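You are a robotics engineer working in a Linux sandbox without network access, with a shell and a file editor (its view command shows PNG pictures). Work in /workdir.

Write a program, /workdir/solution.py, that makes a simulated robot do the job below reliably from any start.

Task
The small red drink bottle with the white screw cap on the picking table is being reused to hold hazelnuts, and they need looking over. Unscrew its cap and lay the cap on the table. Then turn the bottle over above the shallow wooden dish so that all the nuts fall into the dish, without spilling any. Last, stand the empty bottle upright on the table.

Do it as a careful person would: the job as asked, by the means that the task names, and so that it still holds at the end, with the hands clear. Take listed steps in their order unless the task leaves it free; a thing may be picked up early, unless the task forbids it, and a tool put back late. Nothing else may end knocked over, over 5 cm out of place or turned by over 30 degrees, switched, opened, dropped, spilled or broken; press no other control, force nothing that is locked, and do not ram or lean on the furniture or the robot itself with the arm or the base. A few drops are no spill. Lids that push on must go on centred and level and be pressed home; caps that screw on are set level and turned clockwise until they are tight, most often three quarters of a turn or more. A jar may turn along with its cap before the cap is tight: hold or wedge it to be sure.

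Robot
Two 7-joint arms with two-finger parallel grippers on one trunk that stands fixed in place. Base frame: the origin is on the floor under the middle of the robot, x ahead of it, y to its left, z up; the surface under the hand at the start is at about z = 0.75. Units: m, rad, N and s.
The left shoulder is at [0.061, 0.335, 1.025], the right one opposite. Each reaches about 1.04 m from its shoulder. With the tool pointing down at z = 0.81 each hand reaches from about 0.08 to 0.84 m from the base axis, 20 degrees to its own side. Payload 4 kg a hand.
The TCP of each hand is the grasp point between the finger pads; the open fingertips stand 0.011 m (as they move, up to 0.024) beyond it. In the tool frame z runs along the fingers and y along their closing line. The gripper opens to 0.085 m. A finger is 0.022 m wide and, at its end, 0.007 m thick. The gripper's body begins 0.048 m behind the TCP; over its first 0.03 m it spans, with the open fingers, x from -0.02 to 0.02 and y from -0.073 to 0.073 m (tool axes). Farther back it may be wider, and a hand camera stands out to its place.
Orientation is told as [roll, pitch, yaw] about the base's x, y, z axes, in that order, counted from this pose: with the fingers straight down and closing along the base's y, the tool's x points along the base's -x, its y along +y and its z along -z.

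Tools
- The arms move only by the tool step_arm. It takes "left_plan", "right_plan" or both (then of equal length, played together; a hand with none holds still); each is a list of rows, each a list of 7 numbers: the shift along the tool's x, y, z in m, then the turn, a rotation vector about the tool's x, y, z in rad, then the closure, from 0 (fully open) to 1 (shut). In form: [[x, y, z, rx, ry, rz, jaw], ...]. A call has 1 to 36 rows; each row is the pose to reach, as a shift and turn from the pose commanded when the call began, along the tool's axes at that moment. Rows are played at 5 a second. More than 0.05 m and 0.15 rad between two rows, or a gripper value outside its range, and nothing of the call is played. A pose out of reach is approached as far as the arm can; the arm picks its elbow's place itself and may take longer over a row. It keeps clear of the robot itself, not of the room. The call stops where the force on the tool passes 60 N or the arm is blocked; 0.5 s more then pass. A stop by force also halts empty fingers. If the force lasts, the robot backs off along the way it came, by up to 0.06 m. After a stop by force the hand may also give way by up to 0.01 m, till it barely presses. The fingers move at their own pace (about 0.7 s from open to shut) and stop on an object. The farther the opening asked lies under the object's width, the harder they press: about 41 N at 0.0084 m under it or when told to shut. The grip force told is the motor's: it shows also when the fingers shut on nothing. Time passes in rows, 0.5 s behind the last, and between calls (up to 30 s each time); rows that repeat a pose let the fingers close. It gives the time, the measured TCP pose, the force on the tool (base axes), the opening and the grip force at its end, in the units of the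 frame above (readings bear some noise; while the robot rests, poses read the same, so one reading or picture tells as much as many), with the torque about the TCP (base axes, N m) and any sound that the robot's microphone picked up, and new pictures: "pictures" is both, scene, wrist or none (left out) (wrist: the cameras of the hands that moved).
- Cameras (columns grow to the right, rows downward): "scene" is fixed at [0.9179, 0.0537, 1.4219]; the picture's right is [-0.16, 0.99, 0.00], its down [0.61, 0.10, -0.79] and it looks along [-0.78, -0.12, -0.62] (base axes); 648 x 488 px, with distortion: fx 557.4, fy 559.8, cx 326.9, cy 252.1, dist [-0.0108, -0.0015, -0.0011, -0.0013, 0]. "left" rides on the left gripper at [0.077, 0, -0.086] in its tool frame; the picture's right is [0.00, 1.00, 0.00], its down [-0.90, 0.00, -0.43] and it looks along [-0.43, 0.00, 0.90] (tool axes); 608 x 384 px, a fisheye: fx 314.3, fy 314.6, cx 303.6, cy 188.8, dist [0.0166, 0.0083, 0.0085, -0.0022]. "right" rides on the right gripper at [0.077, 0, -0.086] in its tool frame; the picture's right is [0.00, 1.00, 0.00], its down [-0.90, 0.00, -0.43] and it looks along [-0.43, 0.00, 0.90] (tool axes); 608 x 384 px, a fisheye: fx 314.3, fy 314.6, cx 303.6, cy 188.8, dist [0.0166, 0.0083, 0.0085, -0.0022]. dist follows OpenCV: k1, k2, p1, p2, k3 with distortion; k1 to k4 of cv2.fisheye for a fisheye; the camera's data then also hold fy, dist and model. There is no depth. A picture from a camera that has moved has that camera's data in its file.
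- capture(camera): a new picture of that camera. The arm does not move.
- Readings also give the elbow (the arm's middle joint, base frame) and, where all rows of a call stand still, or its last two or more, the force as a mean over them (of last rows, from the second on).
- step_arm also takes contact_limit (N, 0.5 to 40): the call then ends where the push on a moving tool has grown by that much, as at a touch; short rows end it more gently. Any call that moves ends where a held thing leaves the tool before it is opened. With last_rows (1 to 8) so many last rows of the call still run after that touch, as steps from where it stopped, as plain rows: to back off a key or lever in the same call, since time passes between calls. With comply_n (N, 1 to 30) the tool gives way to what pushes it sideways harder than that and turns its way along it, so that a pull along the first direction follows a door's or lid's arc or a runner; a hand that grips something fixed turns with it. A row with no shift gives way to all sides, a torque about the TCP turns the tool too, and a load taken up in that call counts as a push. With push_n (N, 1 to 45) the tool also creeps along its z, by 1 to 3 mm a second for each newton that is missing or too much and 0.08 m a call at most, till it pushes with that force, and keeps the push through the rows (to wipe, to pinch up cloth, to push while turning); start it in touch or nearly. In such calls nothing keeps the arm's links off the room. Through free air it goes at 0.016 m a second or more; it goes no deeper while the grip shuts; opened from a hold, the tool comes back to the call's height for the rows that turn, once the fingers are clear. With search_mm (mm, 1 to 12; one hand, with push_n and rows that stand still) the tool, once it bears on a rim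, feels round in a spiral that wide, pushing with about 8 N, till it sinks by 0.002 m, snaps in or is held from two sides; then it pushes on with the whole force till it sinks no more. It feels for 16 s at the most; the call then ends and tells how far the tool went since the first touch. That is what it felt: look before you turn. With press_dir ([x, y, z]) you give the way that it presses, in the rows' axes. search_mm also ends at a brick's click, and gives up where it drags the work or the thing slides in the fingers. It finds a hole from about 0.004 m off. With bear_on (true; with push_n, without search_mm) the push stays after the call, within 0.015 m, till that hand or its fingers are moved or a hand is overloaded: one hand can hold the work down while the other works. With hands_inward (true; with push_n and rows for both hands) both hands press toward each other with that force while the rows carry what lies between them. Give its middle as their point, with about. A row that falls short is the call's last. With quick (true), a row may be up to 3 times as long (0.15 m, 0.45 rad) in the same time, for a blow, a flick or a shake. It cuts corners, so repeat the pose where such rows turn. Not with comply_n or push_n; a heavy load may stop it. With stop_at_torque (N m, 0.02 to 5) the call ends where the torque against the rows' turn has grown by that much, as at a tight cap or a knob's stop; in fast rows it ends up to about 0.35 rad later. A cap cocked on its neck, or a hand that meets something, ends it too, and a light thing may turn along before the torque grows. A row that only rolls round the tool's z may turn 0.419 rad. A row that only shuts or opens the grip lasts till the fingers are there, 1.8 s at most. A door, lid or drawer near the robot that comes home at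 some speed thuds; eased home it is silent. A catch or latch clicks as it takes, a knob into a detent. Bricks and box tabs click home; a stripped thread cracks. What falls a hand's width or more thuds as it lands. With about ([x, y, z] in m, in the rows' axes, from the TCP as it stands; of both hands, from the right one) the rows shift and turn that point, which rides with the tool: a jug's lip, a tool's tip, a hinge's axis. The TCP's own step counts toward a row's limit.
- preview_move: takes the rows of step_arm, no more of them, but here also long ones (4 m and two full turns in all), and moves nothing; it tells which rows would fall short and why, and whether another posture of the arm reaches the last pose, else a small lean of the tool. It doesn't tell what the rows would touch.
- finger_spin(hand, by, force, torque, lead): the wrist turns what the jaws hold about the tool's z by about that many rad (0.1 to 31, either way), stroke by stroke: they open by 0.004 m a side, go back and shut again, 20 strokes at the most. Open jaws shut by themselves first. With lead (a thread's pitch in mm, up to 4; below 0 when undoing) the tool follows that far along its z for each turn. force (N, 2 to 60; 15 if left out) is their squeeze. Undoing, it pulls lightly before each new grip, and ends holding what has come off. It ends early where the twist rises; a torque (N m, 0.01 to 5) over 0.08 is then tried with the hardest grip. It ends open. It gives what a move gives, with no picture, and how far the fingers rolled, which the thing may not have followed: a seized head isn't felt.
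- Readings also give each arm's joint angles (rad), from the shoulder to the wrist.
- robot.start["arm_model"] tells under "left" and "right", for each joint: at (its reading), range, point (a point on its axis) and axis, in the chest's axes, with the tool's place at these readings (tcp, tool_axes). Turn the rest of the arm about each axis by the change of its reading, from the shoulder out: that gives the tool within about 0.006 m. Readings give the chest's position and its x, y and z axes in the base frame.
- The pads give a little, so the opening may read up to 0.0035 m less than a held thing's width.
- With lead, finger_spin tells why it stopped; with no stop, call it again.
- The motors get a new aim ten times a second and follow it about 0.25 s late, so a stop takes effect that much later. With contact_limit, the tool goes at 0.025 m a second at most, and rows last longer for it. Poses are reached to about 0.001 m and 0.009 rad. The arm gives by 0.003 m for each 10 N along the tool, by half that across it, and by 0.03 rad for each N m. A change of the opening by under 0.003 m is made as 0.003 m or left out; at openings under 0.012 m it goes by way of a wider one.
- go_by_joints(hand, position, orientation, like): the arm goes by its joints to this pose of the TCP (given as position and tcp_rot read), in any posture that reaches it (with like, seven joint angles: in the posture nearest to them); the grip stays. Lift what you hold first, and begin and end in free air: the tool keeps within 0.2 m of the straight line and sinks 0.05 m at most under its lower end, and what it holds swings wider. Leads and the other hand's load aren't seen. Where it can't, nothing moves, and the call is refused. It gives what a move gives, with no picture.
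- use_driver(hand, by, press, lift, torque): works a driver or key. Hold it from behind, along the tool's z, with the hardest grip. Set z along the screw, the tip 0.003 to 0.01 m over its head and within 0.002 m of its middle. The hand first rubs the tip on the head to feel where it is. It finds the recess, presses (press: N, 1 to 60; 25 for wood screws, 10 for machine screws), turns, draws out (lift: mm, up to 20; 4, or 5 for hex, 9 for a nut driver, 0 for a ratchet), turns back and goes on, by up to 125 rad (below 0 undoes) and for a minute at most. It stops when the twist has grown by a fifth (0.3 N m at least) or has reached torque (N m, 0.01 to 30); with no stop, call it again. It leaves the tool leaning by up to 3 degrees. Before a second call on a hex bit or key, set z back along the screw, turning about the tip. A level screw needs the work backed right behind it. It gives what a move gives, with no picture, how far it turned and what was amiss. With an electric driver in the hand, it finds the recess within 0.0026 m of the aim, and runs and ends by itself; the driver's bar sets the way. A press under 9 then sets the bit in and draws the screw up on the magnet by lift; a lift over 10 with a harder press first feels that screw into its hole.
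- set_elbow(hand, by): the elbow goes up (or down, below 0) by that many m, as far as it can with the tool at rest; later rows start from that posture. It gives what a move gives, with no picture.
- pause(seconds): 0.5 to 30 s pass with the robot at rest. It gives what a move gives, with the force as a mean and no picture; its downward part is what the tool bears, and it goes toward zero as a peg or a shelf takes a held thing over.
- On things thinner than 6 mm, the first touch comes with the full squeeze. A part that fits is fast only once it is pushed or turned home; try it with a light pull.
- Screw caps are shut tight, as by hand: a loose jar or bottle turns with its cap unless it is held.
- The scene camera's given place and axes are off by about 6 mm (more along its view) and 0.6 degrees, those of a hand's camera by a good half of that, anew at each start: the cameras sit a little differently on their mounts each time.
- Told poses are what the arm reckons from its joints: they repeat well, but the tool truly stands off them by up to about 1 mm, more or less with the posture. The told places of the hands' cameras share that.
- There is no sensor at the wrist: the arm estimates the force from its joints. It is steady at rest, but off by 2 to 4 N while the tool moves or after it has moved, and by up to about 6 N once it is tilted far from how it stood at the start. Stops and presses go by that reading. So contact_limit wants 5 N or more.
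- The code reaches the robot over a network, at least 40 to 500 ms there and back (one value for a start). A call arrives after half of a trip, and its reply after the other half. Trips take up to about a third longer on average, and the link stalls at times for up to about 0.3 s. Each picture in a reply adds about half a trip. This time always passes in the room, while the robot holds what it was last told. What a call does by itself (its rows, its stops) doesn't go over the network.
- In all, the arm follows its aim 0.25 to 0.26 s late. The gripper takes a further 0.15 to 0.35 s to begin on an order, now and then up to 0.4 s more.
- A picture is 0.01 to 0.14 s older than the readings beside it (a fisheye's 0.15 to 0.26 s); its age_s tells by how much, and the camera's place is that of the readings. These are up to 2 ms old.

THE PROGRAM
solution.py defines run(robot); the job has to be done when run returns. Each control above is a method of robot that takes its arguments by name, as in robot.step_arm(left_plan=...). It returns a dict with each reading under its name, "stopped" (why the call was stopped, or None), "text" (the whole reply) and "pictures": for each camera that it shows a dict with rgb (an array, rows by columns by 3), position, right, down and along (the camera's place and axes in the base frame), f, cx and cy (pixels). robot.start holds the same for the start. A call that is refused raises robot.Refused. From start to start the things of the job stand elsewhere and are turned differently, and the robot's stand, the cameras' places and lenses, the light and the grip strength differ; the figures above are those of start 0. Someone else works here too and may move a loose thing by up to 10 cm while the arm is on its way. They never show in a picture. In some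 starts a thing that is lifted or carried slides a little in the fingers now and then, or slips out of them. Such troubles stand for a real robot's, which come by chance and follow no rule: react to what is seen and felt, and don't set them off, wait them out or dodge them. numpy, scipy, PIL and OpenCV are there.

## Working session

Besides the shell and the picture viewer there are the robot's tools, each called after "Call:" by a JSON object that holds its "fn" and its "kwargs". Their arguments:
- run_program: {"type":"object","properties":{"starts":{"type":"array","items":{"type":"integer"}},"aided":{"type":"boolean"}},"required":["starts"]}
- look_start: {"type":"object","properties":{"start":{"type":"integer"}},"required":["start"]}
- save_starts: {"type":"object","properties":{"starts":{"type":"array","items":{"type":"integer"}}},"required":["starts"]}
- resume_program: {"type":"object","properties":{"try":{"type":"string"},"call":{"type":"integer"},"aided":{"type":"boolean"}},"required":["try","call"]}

Start 0 reads:
time: 0.0
left_position: [0.4425, 0.1237, 1.1001]
left_tcp_rot: [-0.002, -0.002, -0.002]
left_ft_force: [0.0, 0.0, 0.0]
left_moment: [0.0, 0.0, 0.0]
left_width: 0.0851
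left_grasp_force: 0.0
left_joint angles: [0.112, 0.34, -0.564, 1.325, 0.18, 1.525, 2.487]
left_elbow: [0.1972, 0.3211, 1.4219]
right_position: [0.423, -0.1804, 1.1384]
right_tcp_rot: [0.0, 0.0, 0.0]
right_ft_force: [0.0, 0.0, 0.0]
right_moment: [0.0, 0.0, 0.0]
right_width: 0.0851
right_grasp_force: 0.0
right_joint angles: [-0.152, 0.255, -0.733, 1.335, 0.171, 1.614, 2.585]
right_elbow: [0.1601, -0.352, 1.4332]
chest position: [-0.0001, -0.0001, 1.0249]
chest axes: [[1.0, 0.0, 0.0], [0.0, 1.0, 0.0], [0.0, 0.0, 1.0]]
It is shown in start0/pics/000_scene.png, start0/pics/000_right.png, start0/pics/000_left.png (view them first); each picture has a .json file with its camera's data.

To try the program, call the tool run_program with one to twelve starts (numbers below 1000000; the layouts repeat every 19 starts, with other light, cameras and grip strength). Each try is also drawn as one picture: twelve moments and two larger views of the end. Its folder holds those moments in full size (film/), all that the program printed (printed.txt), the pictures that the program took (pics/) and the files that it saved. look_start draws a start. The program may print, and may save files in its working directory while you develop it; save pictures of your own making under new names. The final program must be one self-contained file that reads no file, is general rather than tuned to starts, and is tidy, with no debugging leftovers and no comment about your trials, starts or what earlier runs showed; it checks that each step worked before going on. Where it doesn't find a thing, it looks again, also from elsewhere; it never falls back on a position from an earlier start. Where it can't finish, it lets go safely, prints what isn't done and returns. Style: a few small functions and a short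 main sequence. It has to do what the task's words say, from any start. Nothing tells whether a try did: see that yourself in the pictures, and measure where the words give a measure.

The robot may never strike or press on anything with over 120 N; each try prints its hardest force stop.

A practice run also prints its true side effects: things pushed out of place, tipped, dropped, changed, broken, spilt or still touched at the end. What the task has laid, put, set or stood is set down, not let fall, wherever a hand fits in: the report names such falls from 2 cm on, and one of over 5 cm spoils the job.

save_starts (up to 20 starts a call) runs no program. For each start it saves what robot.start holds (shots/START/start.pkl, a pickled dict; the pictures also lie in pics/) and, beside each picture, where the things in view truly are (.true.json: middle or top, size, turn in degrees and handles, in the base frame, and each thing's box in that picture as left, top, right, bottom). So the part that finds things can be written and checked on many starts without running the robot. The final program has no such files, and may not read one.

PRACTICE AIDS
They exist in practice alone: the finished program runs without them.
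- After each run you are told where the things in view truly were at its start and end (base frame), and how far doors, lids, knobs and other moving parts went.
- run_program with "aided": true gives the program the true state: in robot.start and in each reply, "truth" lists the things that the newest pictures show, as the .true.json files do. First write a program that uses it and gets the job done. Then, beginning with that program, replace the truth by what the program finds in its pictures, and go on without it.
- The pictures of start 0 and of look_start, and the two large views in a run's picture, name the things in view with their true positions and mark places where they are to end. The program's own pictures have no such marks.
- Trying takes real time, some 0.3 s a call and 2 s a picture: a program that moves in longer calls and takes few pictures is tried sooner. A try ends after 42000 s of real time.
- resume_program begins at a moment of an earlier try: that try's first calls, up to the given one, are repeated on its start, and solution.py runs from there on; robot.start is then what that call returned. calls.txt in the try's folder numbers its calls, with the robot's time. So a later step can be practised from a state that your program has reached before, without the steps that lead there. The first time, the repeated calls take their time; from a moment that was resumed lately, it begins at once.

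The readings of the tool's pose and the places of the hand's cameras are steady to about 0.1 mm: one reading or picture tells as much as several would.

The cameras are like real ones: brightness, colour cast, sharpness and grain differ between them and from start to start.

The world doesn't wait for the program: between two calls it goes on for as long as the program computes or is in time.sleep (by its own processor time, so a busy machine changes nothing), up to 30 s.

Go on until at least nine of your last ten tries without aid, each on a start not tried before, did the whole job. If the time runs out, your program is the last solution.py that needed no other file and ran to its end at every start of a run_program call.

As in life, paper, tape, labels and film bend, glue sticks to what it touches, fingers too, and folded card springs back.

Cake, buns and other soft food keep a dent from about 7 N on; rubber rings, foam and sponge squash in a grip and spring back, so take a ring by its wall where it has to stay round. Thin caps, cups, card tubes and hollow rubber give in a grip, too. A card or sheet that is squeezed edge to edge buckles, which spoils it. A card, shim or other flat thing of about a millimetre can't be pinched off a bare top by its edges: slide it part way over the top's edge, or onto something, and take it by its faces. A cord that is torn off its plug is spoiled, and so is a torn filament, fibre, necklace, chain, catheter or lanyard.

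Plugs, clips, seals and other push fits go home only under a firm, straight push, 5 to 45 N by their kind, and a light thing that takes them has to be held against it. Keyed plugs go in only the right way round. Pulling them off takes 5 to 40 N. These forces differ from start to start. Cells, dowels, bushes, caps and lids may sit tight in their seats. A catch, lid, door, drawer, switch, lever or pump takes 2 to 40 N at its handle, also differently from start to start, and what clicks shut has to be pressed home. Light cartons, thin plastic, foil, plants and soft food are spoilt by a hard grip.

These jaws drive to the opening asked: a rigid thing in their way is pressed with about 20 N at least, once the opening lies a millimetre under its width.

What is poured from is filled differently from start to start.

```bash
cd /workdir; ls -laR . | head -50; cat start0/pics/*.json; nproc; free -g; python3 -c "import cv2, scipy, numpy; print(cv2.__version__, scipy.__version__, numpy.__version__)"
```

```text
.:
total 16
drwxr-xr-x  4 agent agent 4096 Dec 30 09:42 .
drwxr-xr-x 22 root  root  4096 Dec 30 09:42 ..
drwxr-xr-x  2 agent agent 4096 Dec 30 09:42 pics
drwxr-xr-x  3 agent agent 4096 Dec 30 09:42 start0

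./pics:
total 8
drwxr-xr-x 2 agent agent 4096 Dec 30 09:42 .
drwxr-xr-x 4 agent agent 4096 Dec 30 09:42 ..

./start0:
total 12
drwxr-xr-x 3 agent agent 4096 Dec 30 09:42 .
drwxr-xr-x 4 agent agent 4096 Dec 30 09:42 ..
drwxr-xr-x 2 agent agent 4096 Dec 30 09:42 pics

./start0/pics:
total 1076
drwxr-xr-x 2 agent agent   4096 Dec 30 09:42 .
drwxr-xr-x 3 agent agent   4096 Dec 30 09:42 ..
-rw-r--r-- 1 agent agent    272 Jan  1  1970 000_left.json
-rw-r--r-- 1 agent agent 295844 Jan  1  1970 000_left.png
-rw-r--r-- 1 agent agent    267 Jan  1  1970 000_right.json
-rw-r--r-- 1 agent agent 328037 Jan  1  1970 000_right.png
-rw-r--r-- 1 agent agent    279 Jan  1  1970 000_scene.json
-rw-r--r-- 1 agent agent 448796 Jan  1  1970 000_scene.png
{"position": [0.3658, 0.125, 1.1866], "right": [0.0024, 1.0, -0.0022], "down": [0.9025, -0.0012, 0.4306], "along": [0.4306, -0.0031, -0.9025], "f": 314.3, "cx": 303.6, "cy": 188.8, "fy": 314.6, "dist": [0.0166, 0.0083, 0.0085, -0.0022], "model": "fisheye", "age_s": 0.221}{"position": [0.3474, -0.1812, 1.2255], "right": [0.0004, 1.0, -0.0009], "down": [0.903, 0.0, 0.4296], "along": [0.4296, -0.001, -0.903], "f": 314.3, "cx": 303.6, "cy": 188.8, "fy": 314.6, "dist": [0.0166, 0.0083, 0.0085, -0.0022], "model": "fisheye", "age_s": 0.179}{"position": [0.9179, 0.0537, 1.4219], "right": [-0.1588, 0.9873, 0.0], "down": [0.6114, 0.0983, -0.7852], "along": [-0.7752, -0.1247, -0.6193], "f": 557.4, "cx": 326.9, "cy": 252.1, "fy": 559.8, "dist": [-0.0108, -0.0015, -0.0011, -0.0013, 0], "model": "radial", "age_s": 0.119}2
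               total        used        free      shared  buff/cache   available
Mem:               3           0           3           0           0           3
Swap:              0           0           0
4.12.0 1.16.1 2.3.5
```

View /workdir/start0/pics/000_scene.png

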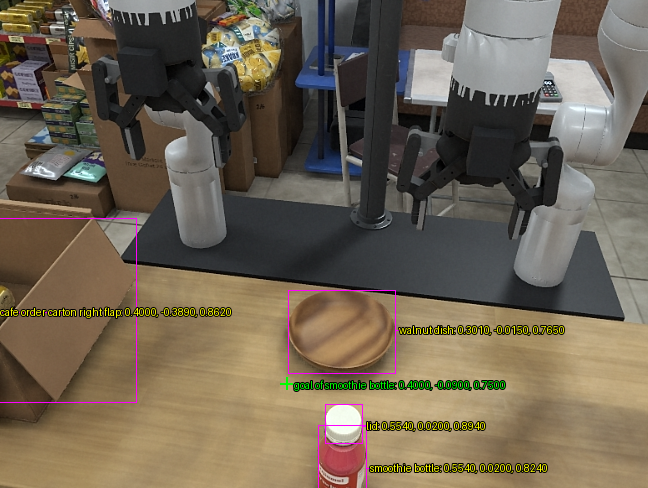

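View /workdir/start0/pics/000_right.png

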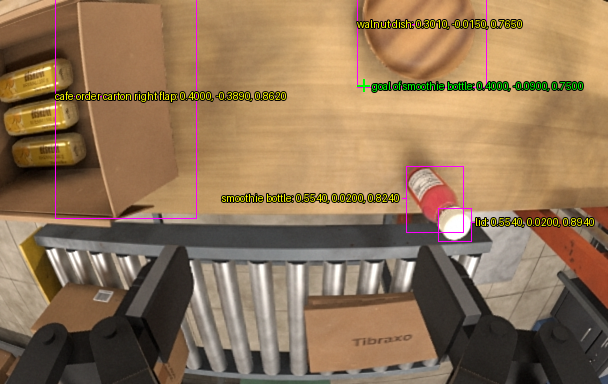

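View /workdir/start0/pics/000_left.png

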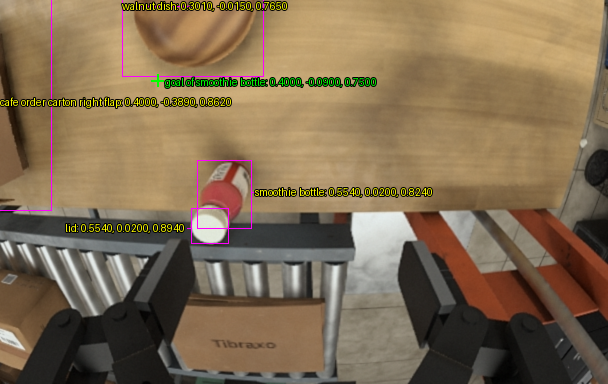

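Call:
{"fn": "save_starts", "kwargs": {"starts": [0,1,2,3,4,5,6,7,8,9,10,11,12,13,14,15,16,17,18]}}

```text
shots/0: start.pkl, pics/000_scene.true.json, pics/000_right.true.json, pics/000_left.true.json
shots/1: start.pkl, pics/000_scene.true.json, pics/000_right.true.json, pics/000_left.true.json
shots/2: start.pkl, pics/000_scene.true.json, pics/000_right.true.json, pics/000_left.true.json
shots/3: start.pkl, pics/000_scene.true.json, pics/000_right.true.json, pics/000_left.true.json
shots/4: start.pkl, pics/000_scene.true.json, pics/000_right.true.json, pics/000_left.true.json
shots/5: start.pkl, pics/000_scene.true.json, pics/000_right.true.json, pics/000_left.true.json
shots/6: start.pkl, pics/000_scene.true.json, pics/000_right.true.json, pics/000_left.true.json
shots/7: start.pkl, pics/000_scene.true.json, pics/000_right.true.json, pics/000_left.true.json
shots/8: start.pkl, pics/000_scene.true.json, pics/000_right.true.json, pics/000_left.true.json
shots/9: start.pkl, pics/000_scene.true.json, pics/000_right.true.json, pics/000_left.true.json
shots/10: start.pkl, pics/000_scene.true.json, pics/000_right.true.json, pics/000_left.true.json
shots/11: start.pkl, pics/000_scene.true.json, pics/000_right.true.json, pics/000_left.true.json
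shots/12: start.pkl, pics/000_scene.true.json, pics/000_right.true.json, pics/000_left.true.json
shots/13: start.pkl, pics/000_scene.true.json, pics/000_right.true.json, pics/000_left.true.json
shots/14: start.pkl, pics/000_scene.true.json, pics/000_right.true.json, pics/000_left.true.json
shots/15: start.pkl, pics/000_scene.true.json, pics/000_right.true.json, pics/000_left.true.json
shots/16: start.pkl, pics/000_scene.true.json, pics/000_right.true.json, pics/000_left.true.json
shots/17: start.pkl, pics/000_scene.true.json, pics/000_right.true.json, pics/000_left.true.json
shots/18: start.pkl, pics/000_scene.true.json, pics/000_right.true.json, pics/000_left.true.json
```

```bash
cd /workdir; ls shots/0 shots/0/pics; cat shots/0/pics/*.true.json; python3 -c "
import pickle
d=pickle.load(open('shots/0/start.pkl','rb'))
for k,v in d.items():
    if k=='pictures':
        for c,p in v.items(): print(c,{a:(b if a!='rgb' else b.shape) for a,b in p.items()})
    else: print(k,':',v)
"
```

```text
shots/0:
pics
start.pkl

shots/0/pics:
000_left.json
000_left.png
000_left.true.json
000_right.json
000_right.png
000_right.true.json
000_scene.json
000_scene.png
000_scene.true.json
{"time_s": 0.0, "things": [{"name": "smoothie bottle", "centre": [0.554, 0.02, 0.824], "size": [0.056, 0.056, 0.148], "yaw": 69.0, "tilt": 0, "foot_top_z": [0.75, 0.898], "box": [197, 160, 251, 228]}, {"name": "picking table", "top": [0.4, -0.09, 0.75], "size": [1.44, 0.4], "yaw": 90.0}, {"name": "walnut dish", "centre": [0.301, -0.015, 0.765], "size": [0.17, 0.166, 0.031], "yaw": -36.0, "tilt": 0, "foot_top_z": [0.75, 0.781], "box": [122, -67, 263, 76]}, {"name": "lid", "centre": [0.554, 0.02, 0.894], "size": [0.041, 0.041, 0.015], "yaw": 69.0, "tilt": 0, "foot_top_z": [0.886, 0.901], "box": [191, 208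, 228, 243]}, {"name": "cafe order carton right flap", "centre": [0.4, -0.389, 0.862], "handles": [[0.4, -0.371, 0.814]], "moves": "turns", "axis": [-1.0, 0.0, 0.0], "pivot": [0.4, -0.41, 0.921], "now": 250.1, "shut_open": [0.0, 190.0], "box": [-70, -2, 51, 210]}]}{"time_s": 0.0, "things": [{"name": "smoothie bottle", "centre": [0.554, 0.02, 0.824], "size": [0.056, 0.056, 0.148], "yaw": 69.0, "tilt": 0, "foot_top_z": [0.75, 0.898], "box": [406, 166, 463, 232]}, {"name": "picking table", "top": [0.4, -0.09, 0.75], "size": [1.44, 0.4], "yaw": 90.0}, {"name": "walnut dish", "centre": [0.301, -0.015, 0.765], "size": [0.17, 0.166, 0.031], "yaw": -36.0, "tilt": 0, "foot_top_z": [0.75, 0.781], "box": [357, -44, 486, 87]}, {"name": "lid", "centre": [0.554, 0.02, 0.894], "size": [0.041, 0.041, 0.015], "yaw": 69.0, "tilt": 0, "foot_top_z": [0.886, 0.901], "box": [438, 208, 471, 241]}, {"name": "cafe order carton right flap", "centre": [0.4, -0.389, 0.862], "handles": [[0.4, -0.371, 0.814]], "moves": "turns", "axis": [-1.0, 0.0, 0.0], "pivot": [0.4, -0.41, 0.921], "now": 250.1, "shut_open": [0.0, 190.0], "box": [55, -23, 196, 218]}]}{"time_s": 0.0, "things": [{"name": "smoothie bottle", "centre": [0.554, 0.02, 0.824], "size": [0.056, 0.056, 0.148], "yaw": 69.0, "tilt": 0, "foot_top_z": [0.75, 0.898], "box": [318, 425, 366, 506]}, {"name": "picking table", "top": [0.4, -0.09, 0.75], "size": [1.44, 0.4], "yaw": 90.0}, {"name": "walnut dish", "centre": [0.301, -0.015, 0.765], "size": [0.17, 0.166, 0.031], "yaw": -36.0, "tilt": 0, "foot_top_z": [0.75, 0.781], "box": [288, 290, 395, 373]}, {"name": "lid", "centre": [0.554, 0.02, 0.894], "size": [0.041, 0.041, 0.015], "yaw": 69.0, "tilt": 0, "foot_top_z": [0.886, 0.901], "box": [325, 404, 362, 443]}, {"name": "cafe order carton right flap",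 "centre": [0.4, -0.389, 0.862], "handles": [[0.4, -0.371, 0.814]], "moves": "turns", "axis": [-1.0, 0.0, 0.0], "pivot": [0.4, -0.41, 0.921], "now": 250.1, "shut_open": [0.0, 190.0], "box": [-7, 218, 136, 402]}]}stopped : None
text : time: 0.0
left_position: [0.4425, 0.1237, 1.1001]
left_tcp_rot: [-0.002, -0.002, -0.002]
left_ft_force: [0.0, 0.0, 0.0]
left_moment: [0.0, 0.0, 0.0]
left_width: 0.0851
left_grasp_force: 0.0
left_joint angles: [0.112, 0.34, -0.564, 1.325, 0.18, 1.525, 2.487]
left_elbow: [0.1972, 0.3211, 1.4219]
right_position: [0.423, -0.1804, 1.1384]
right_tcp_rot: [0.0, 0.0, 0.0]
right_ft_force: [0.0, 0.0, 0.0]
right_moment: [0.0, 0.0, 0.0]
right_width: 0.0851
right_grasp_force: 0.0
right_joint angles: [-0.152, 0.255, -0.733, 1.335, 0.171, 1.614, 2.585]
right_elbow: [0.1601, -0.352, 1.4332]
chest position: [-0.0001, -0.0001, 1.0249]
chest axes: [[1.0, 0.0, 0.0], [0.0, 1.0, 0.0], [0.0, 0.0, 1.0]]
time : 0.0
left_position : [0.4425, 0.1237, 1.1001]
left_tcp_rot : [-0.002, -0.002, -0.002]
left_ft_force : [0.0, 0.0, 0.0]
left_moment : [0.0, 0.0, 0.0]
left_width : 0.0851
left_grasp_force : 0.0
left_joint angles : [0.112, 0.34, -0.564, 1.325, 0.18, 1.525, 2.487]
left_elbow : [0.1972, 0.3211, 1.4219]
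right_position : [0.423, -0.1804, 1.1384]
right_tcp_rot : [0.0, 0.0, 0.0]
right_ft_force : [0.0, 0.0, 0.0]
right_moment : [0.0, 0.0, 0.0]
right_width : 0.0851
right_grasp_force : 0.0
right_joint angles : [-0.152, 0.255, -0.733, 1.335, 0.171, 1.614, 2.585]
right_elbow : [0.1601, -0.352, 1.4332]
chest position : [-0.0001, -0.0001, 1.0249]
chest axes : [[1.0, 0.0, 0.0], [0.0, 1.0, 0.0], [0.0, 0.0, 1.0]]
scene {'position': array([0.9179, 0.0537, 1.4219]), 'right': array([-0.1588,  0.9873,  0.    ]), 'down': array([ 0.6114,  0.0983, -0.7852]), 'along': array([-0.7752, -0.1247, -0.6193]), 'f': 557.4, 'cx': 326.9, 'cy': 252.1, 'fy': 559.8, 'dist': array([-0.0108, -0.0015, -0.0011, -0.0013,  0.    ]), 'model': 'radial', 'age_s': 0.119, 'rgb': (488, 648, 3)}
right {'position': array([ 0.3474, -0.1812,  1.2255]), 'right': array([ 4.e-04,  1.e+00, -9.e-04]), 'down': array([0.903 , 0.    , 0.4296]), 'along': array([ 0.4296, -0.001 , -0.903 ]), 'f': 314.3, 'cx': 303.6, 'cy': 188.8, 'fy': 314.6, 'dist': array([ 0.0166,  0.0083,  0.0085, -0.0022]), 'model': 'fisheye', 'age_s': 0.179, 'rgb': (384, 608, 3)}
left {'position': array([0.3658, 0.125 , 1.1866]), 'right': array([ 0.0024,  1.    , -0.0022]), 'down': array([ 0.9025, -0.0012,  0.4306]), 'along': array([ 0.4306, -0.0031, -0.9025]), 'f': 314.3, 'cx': 303.6, 'cy': 188.8, 'fy': 314.6, 'dist': array([ 0.0166,  0.0083,  0.0085, -0.0022]), 'model': 'fisheye', 'age_s': 0.221, 'rgb': (384, 608, 3)}
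arm_model : {'left': {'at': [0.111, 0.34121, -0.56374, 1.3247, 0.17942, 1.52455, 2.48657], 'range': [[-3.05433, 3.05433], [-2.19911, 2.19911], [-3.05433, 3.05433], [0.03491, 2.53073], [-3.05433, 3.05433], [-2.04204, 2.04204], [-3.05433, 3.05433]], 'point': [[0.06, 0.33, -0.1284], [0.0606, 0.3353, 0.0], [0.1313, 0.3339, 0.1983], [0.1974, 0.3211, 0.3977], [0.3586, 0.189, 0.3895], [0.4423, 0.1243, 0.3848], [0.4424, 0.1239, 0.2173]], 'axis': [[0.0, 0.0, -1.0], [0.1108, 0.9938, 0.0], [0.3325, -0.0371, 0.9424], [0.5941, 0.7843, -0.1788], [0.7914, -0.6097, -0.0446], [0.6103, 0.7922, -0.0005], [0.0009, -0.0013, -1.0]], 'slides': [False, False, False, False, False, False, False], 'tcp': [0.4425, 0.1237, 0.0753], 'tool_axes': [[-1.0, 0.0013, -0.0009], [0.0013, 1.0, -0.0013], [0.0009, -0.0013, -1.0]]}, 'right': {'at': [-0.15149, 0.25569, -0.73339, 1.33465, 0.17017, 1.61443, 2.58413], 'range': [[-3.05433, 3.05433], [-2.19911, 2.19911], [-3.05433, 3.05433], [0.03491, 2.53073], [-3.05433, 3.05433], [-2.04204, 2.04204], [-3.05433, 3.05433]], 'point': [[0.06, -0.33, -0.1284], [0.0592, -0.3353, 0.0], [0.1108, -0.3496, 0.2035], [0.16, -0.3524, 0.4082], [0.3333, -0.2368, 0.4184], [0.423, -0.1806, 0.423], [0.4229, -0.1804, 0.2555]], 'axis': [[0.0, 0.0, 1.0], [0.1509, 0.9886, 0.0], [-0.2499, 0.0381, -0.9675], [-0.5282, 0.8321, 0.1692], [-0.8475, -0.529, -0.0437], [-0.5295, 0.8483, 0.0], [0.0, -0.0001, 1.0]], 'slides': [False, False, False, False, False, False, False], 'tcp': [0.4229, -0.1804, 0.1135], 'tool_axes': [[-1.0, -0.0005, 0.0], [-0.0005, 1.0, 0.0001], [0.0, 0.0001, -1.0]]}}
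```

```bash
cd /workdir; mkdir -p view; cat > mont.py <<'E'
import pickle,sys,numpy as np,cv2
from PIL import Image
for cam in ['scene','left','right']:
    ims=[]
    for s in range(19):
        d=pickle.load(open(f'shots/{s}/start.pkl','rb'))
        im=d['pictures'][cam]['rgb'].copy()
        im=cv2.resize(im,(400,300 if cam=='scene' else 252),interpolation=cv2.INTER_AREA)
        cv2.putText(im,str(s),(5,25),0,0.9,(255,255,0),2)
        ims.append(im)
    ims.append(ims[0]*0)
    Image.fromarray(np.vstack([np.hstack(ims[i*4:i*4+4]) for i in range(5)])).save(f'view/m_{cam}.png')
E
python3 mont.py
```

```text
(no output)
```

View /workdir/view/m_scene.png

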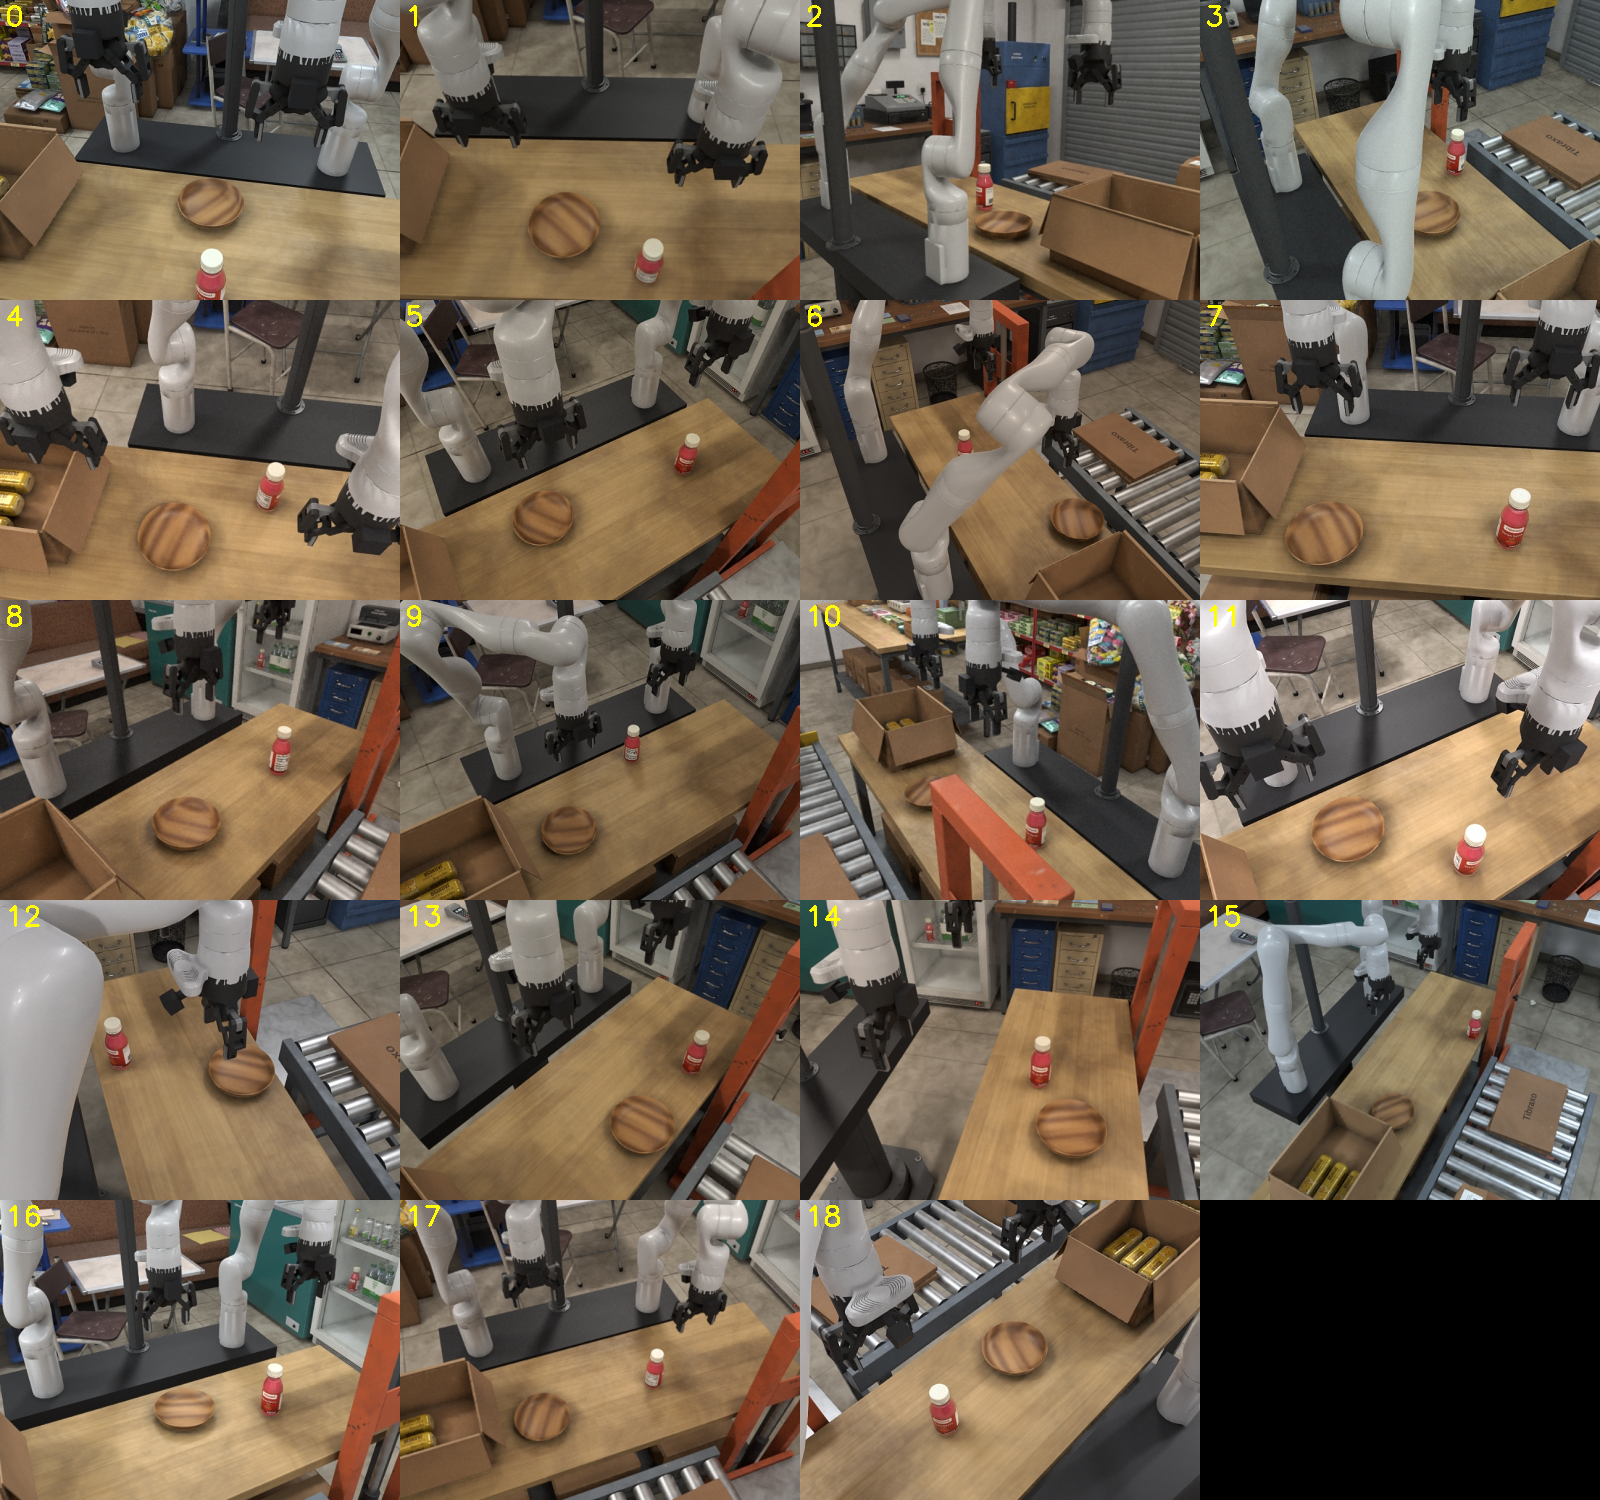

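View /workdir/view/m_left.png

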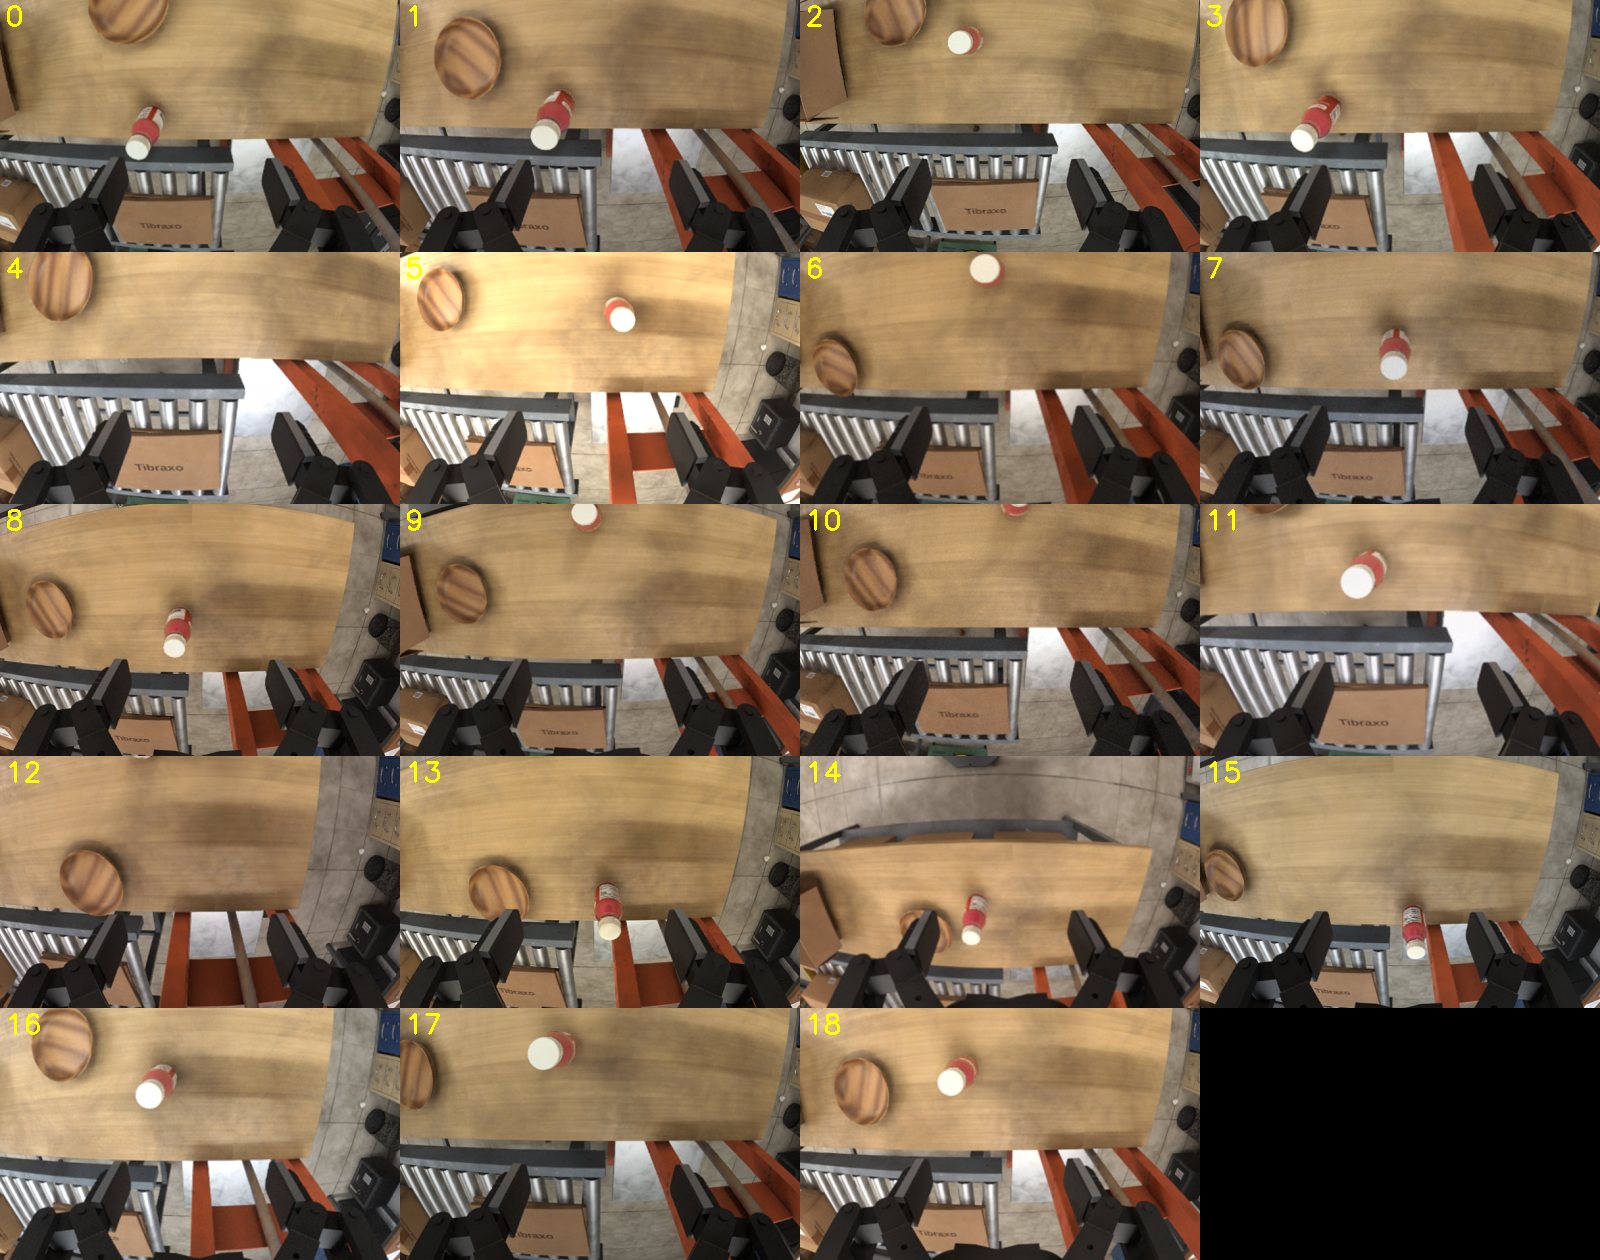

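```bash
cd /workdir; cat > tr.py <<'E'
import json,pickle
for s in range(19):
    T={}
    for c in ['scene','left','right']:
        for t in json.load(open(f'shots/{s}/pics/000_{c}.true.json'))['things']: T[t['name']]=t
    d=pickle.load(open(f'shots/{s}/start.pkl','rb'))
    print(s,'L',d['left_position'],'R',d['right_position'],'cam',d['pictures']['scene']['position'],'chest',d['chest position'])
    for n,t in T.items(): print('    ',n,t.get('centre',t.get('top')),t.get('size'),t.get('yaw'))
E
python3 tr.py
```

```text
0 L [0.4425, 0.1237, 1.1001] R [0.423, -0.1804, 1.1384] cam [0.9179 0.0537 1.4219] chest [-0.0001, -0.0001, 1.0249]
     smoothie bottle [0.554, 0.02, 0.824] [0.056, 0.056, 0.148] 69.0
     picking table [0.4, -0.09, 0.75] [1.44, 0.4] 90.0
     walnut dish [0.301, -0.015, 0.765] [0.17, 0.166, 0.031] -36.0
     lid [0.554, 0.02, 0.894] [0.041, 0.041, 0.015] 69.0
     cafe order carton right flap [0.4, -0.389, 0.862] None None
1 L [0.499, 0.2154, 1.0582] R [0.4282, -0.1675, 1.064] cam [0.8383 0.041  1.5923] chest [0.0001, 0.0, 1.0248]
     smoothie bottle [0.558, 0.138, 0.824] [0.056, 0.056, 0.148] -166.0
     picking table [0.4, -0.09, 0.75] [1.44, 0.4] 90.0
     walnut dish [0.453, -0.055, 0.765] [0.17, 0.166, 0.031] 52.0
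     lid [0.558, 0.138, 0.894] [0.041, 0.041, 0.015] -166.0
     cafe order carton right flap [0.4, -0.388, 0.862] None None
2 L [0.4599, 0.0007, 1.1611] R [0.4361, -0.4503, 1.1331] cam [-0.4572 -1.0525  1.2283] chest [0.0002, 0.0, 1.0249]
     smoothie bottle [0.399, -0.067, 0.824] [0.056, 0.056, 0.148] -102.0
     picking table [0.4, -0.14, 0.75] [1.44, 0.4] 90.0
     walnut dish [0.315, -0.249, 0.765] [0.17, 0.166, 0.031] 23.0
     cafe order carton right flap [0.4, -0.439, 0.862] None None
     lid [0.399, -0.067, 0.894] [0.041, 0.041, 0.015] -103.0
     cafe order carton front flap [0.551, -0.63, 0.867] None None
     cafe order carton [0.4, -0.63, 0.835] [0.34, 0.26, 0.17] 90.0
     cafe order carton rear flap [0.249, -0.63, 0.867] None None
     biscuit sleeve [0.35, -0.695, 0.78] [0.17, 0.052, 0.05] 92.0
3 L [0.4803, 0.2539, 1.0749] R [0.3644, -0.0971, 1.1386] cam [-0.1117 -0.7236  1.5786] chest [-0.0001, -0.0002, 1.0245]
     smoothie bottle [0.553, 0.103, 0.824] [0.056, 0.056, 0.148] -84.0
     picking table [0.4, -0.09, 0.75] [1.44, 0.4] 90.0
     walnut dish [0.364, -0.041, 0.765] [0.17, 0.166, 0.031] -178.0
     lid [0.553, 0.103, 0.894] [0.041, 0.041, 0.015] -84.0
     cafe order carton right flap [0.4, -0.389, 0.862] None None
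4 L [0.5433, 0.0136, 1.0748] R [0.4794, -0.423, 1.1143] cam [ 0.7927 -0.1597  1.6014] chest [0.0002, -0.0001, 1.0246]
     smoothie bottle [0.305, -0.061, 0.824] [0.056, 0.056, 0.148] 164.0
     picking table [0.4, -0.19, 0.75] [1.44, 0.4] 90.0
     walnut dish [0.437, -0.275, 0.765] [0.17, 0.166, 0.031] 168.0
     cafe order carton right flap [0.4, -0.488, 0.862] None None
     lid [0.305, -0.061, 0.894] [0.041, 0.041, 0.015] 164.0
     cafe order carton front flap [0.552, -0.68, 0.867] None None
     cafe order carton [0.4, -0.68, 0.835] [0.34, 0.26, 0.17] 90.0
     cafe order carton rear flap [0.249, -0.68, 0.867] None None
5 L [0.4101, 0.2085, 1.154] R [0.4211, -0.1851, 1.1472] cam [ 0.7739 -0.2838  1.6027] chest [-0.0001, 0.0, 1.0249]
     smoothie bottle [0.394, 0.248, 0.824] [0.056, 0.056, 0.148] 45.0
     picking table [0.4, -0.19, 0.75] [1.44, 0.4] 90.0
     walnut dish [0.338, -0.214, 0.765] [0.17, 0.166, 0.031] -141.0
     lid [0.394, 0.248, 0.894] [0.041, 0.041, 0.015] 45.0
     cafe order carton right flap [0.4, -0.488, 0.862] None None
     platform lift release valve [0.696, 0.38, 0.89] None None
6 L [0.4425, 0.1257, 1.1056] R [0.4534, -0.2988, 1.0641] cam [-0.0718 -0.9641  1.7748] chest [-0.0001, 0.0001, 1.0249]
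     smoothie bottle [0.348, 0.105, 0.824] [0.056, 0.056, 0.148] -44.0
     picking table [0.4, -0.19, 0.75] [1.44, 0.4] 90.0
     walnut dish [0.542, -0.326, 0.765] [0.17, 0.166, 0.031] 70.0
     lid [0.348, 0.105, 0.894] [0.041, 0.041, 0.015] -44.0
     cafe order carton right flap [0.4, -0.488, 0.862] None None
     cafe order carton front flap [0.552, -0.68, 0.867] None None
7 L [0.4484, 0.1025, 1.0954] R [0.4618, -0.2867, 1.0662] cam [ 1.0639 -0.0856  1.5141] chest [0.0001, 0.0001, 1.0249]
     smoothie bottle [0.496, 0.095, 0.824] [0.056, 0.056, 0.148] 86.0
     picking table [0.4, -0.14, 0.75] [1.44, 0.4] 90.0
     walnut dish [0.528, -0.31, 0.765] [0.17, 0.166, 0.031] 36.0
     lid [0.496, 0.095, 0.894] [0.041, 0.041, 0.015] 86.0
     cafe order carton right flap [0.4, -0.438, 0.862] None None
     cafe order carton front flap [0.552, -0.63, 0.867] None None
     cafe order carton [0.4, -0.63, 0.835] [0.34, 0.26, 0.17] 90.0
8 L [0.3836, 0.2529, 1.1292] R [0.4472, -0.1064, 1.0757] cam [ 0.8782 -0.5391  1.3613] chest [-0.0001, -0.0001, 1.0247]
     smoothie bottle [0.499, 0.209, 0.824] [0.056, 0.056, 0.148] 172.0
     picking table [0.45, -0.09, 0.75] [1.44, 0.4] 90.0
     walnut dish [0.467, -0.159, 0.765] [0.17, 0.166, 0.031] -150.0
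     lid [0.499, 0.209, 0.894] [0.041, 0.041, 0.015] 172.0
     cafe order carton right flap [0.45, -0.389, 0.862] None None
9 L [0.3634, 0.0953, 1.1479] R [0.4003, -0.2266, 1.1073] cam [ 1.0004 -0.5175  1.8314] chest [-0.0001, 0.0001, 1.0247]
     smoothie bottle [0.249, 0.074, 0.824] [0.056, 0.056, 0.148] 167.0
     picking table [0.4, -0.14, 0.75] [1.44, 0.4] 90.0
     walnut dish [0.409, -0.272, 0.765] [0.17, 0.166, 0.031] -112.0
     lid [0.249, 0.074, 0.894] [0.041, 0.041, 0.015] 167.0
     cafe order carton right flap [0.4, -0.439, 0.862] None None
10 L [0.4581, 0.0403, 1.1602] R [0.4186, -0.3471, 1.1331] cam [0.8853 0.7542 1.5727] chest [-0.0, 0.0, 1.0246]
     smoothie bottle [0.315, 0.071, 0.824] [0.056, 0.056, 0.148] 109.0
     picking table [0.4, -0.19, 0.75] [1.44, 0.4] 90.0
     walnut dish [0.472, -0.298, 0.765] [0.17, 0.166, 0.031] -143.0
     lid [0.315, 0.071, 0.894] [0.041, 0.041, 0.015] 109.0
     cafe order carton right flap [0.4, -0.488, 0.862] None None
     cafe order carton front flap [0.552, -0.68, 0.867] None None
11 L [0.5437, 0.0036, 1.0608] R [0.414, -0.3521, 1.1328] cam [ 0.7482 -0.3508  1.5423] chest [0.0, 0.0, 1.0249]
     smoothie bottle [0.526, -0.053, 0.824] [0.056, 0.056, 0.148] 84.0
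     picking table [0.4, -0.19, 0.75] [1.44, 0.4] 90.0
     walnut dish [0.323, -0.245, 0.765] [0.17, 0.166, 0.031] 86.0
     lid [0.526, -0.053, 0.894] [0.041, 0.041, 0.015] 84.0
     cafe order carton right flap [0.4, -0.488, 0.862] None None
     cafe order carton front flap [0.552, -0.68, 0.867] None None
12 L [0.4581, 0.2922, 1.0798] R [0.4506, -0.0929, 1.0843] cam [ 0.2568 -0.5194  1.5825] chest [-0.0, 0.0001, 1.0247]
     smoothie bottle [0.297, 0.194, 0.824] [0.056, 0.056, 0.148] -52.0
     picking table [0.45, -0.19, 0.75] [1.44, 0.4] 90.0
     walnut dish [0.58, 0.042, 0.765] [0.17, 0.166, 0.031] -34.0
     lid [0.297, 0.194, 0.894] [0.041, 0.041, 0.015] -52.0
13 L [0.4174, 0.1924, 1.0991] R [0.4223, -0.1821, 1.0951] cam [ 0.7679 -0.4396  1.5329] chest [0.0002, 0.0, 1.025]
     smoothie bottle [0.581, 0.215, 0.824] [0.056, 0.056, 0.148] 18.0
     picking table [0.45, -0.19, 0.75] [1.44, 0.4] 90.0
     walnut dish [0.585, -0.053, 0.765] [0.17, 0.166, 0.031] 14.0
     lid [0.581, 0.215, 0.894] [0.041, 0.041, 0.015] 18.0
     cafe order carton right flap [0.45, -0.488, 0.862] None None
     platform lift release valve [0.746, 0.38, 0.89] None None
14 L [0.4311, 0.1605, 1.1367] R [0.4144, -0.2001, 1.0832] cam [ 0.6978 -0.6052  1.4726] chest [-0.0001, -0.0, 1.0248]
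     smoothie bottle [0.645, 0.096, 0.824] [0.056, 0.056, 0.148] 0.0
     picking table [0.7, -0.14, 0.75] [1.44, 0.4] 90.0
     walnut dish [0.742, -0.065, 0.765] [0.17, 0.166, 0.031] 21.0
     lid [0.645, 0.096, 0.894] [0.041, 0.041, 0.015] 0.0
     cafe order carton right flap [0.7, -0.438, 0.862] None None
15 L [0.3853, 0.2507, 1.1177] R [0.3639, -0.0956, 1.1409] cam [ 0.9726 -1.0442  2.1375] chest [0.0001, -0.0, 1.0247]
     smoothie bottle [0.625, 0.286, 0.824] [0.056, 0.056, 0.148] 45.0
     picking table [0.45, -0.09, 0.75] [1.44, 0.4] 90.0
     walnut dish [0.506, -0.271, 0.765] [0.17, 0.166, 0.031] 58.0
     lid [0.625, 0.286, 0.894] [0.041, 0.041, 0.015] 44.0
     cafe order carton right flap [0.45, -0.389, 0.862] None None
16 L [0.4575, 0.2934, 1.0932] R [0.373, -0.0489, 1.0573] cam [ 1.1736 -0.3657  1.5135] chest [0.0, -0.0, 1.025]
     smoothie bottle [0.459, 0.223, 0.824] [0.056, 0.056, 0.148] 35.0
     picking table [0.45, -0.14, 0.75] [1.44, 0.4] 90.0
     walnut dish [0.365, -0.004, 0.765] [0.17, 0.166, 0.031] 71.0
     lid [0.459, 0.223, 0.894] [0.041, 0.041, 0.015] 35.0
     cafe order carton right flap [0.45, -0.438, 0.862] None None
17 L [0.4806, 0.2542, 1.0617] R [0.3473, -0.1444, 1.1589] cam [ 1.1206 -0.2525  1.8439] chest [0.0001, -0.0001, 1.025]
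     smoothie bottle [0.422, 0.187, 0.824] [0.056, 0.056, 0.148] 162.0
     picking table [0.4, -0.04, 0.75] [1.44, 0.4] 90.0
     walnut dish [0.439, -0.195, 0.765] [0.17, 0.166, 0.031] 153.0
     lid [0.422, 0.187, 0.894] [0.041, 0.041, 0.015] 162.0
     cafe order carton right flap [0.4, -0.339, 0.862] None None
     platform lift release valve [0.697, 0.53, 0.89] None None
18 L [0.43, 0.1621, 1.1022] R [0.4221, -0.1823, 1.1045] cam [0.0297 0.3048 1.5999] chest [-0.0, -0.0002, 1.0248]
     smoothie bottle [0.415, 0.092, 0.824] [0.056, 0.056, 0.148] -138.0
     picking table [0.4, -0.14, 0.75] [1.44, 0.4] 90.0
     walnut dish [0.448, -0.17, 0.765] [0.17, 0.166, 0.031] -20.0
     lid [0.415, 0.092, 0.894] [0.041, 0.041, 0.015] -138.0
     cafe order carton right flap [0.4, -0.439, 0.862] None None
```

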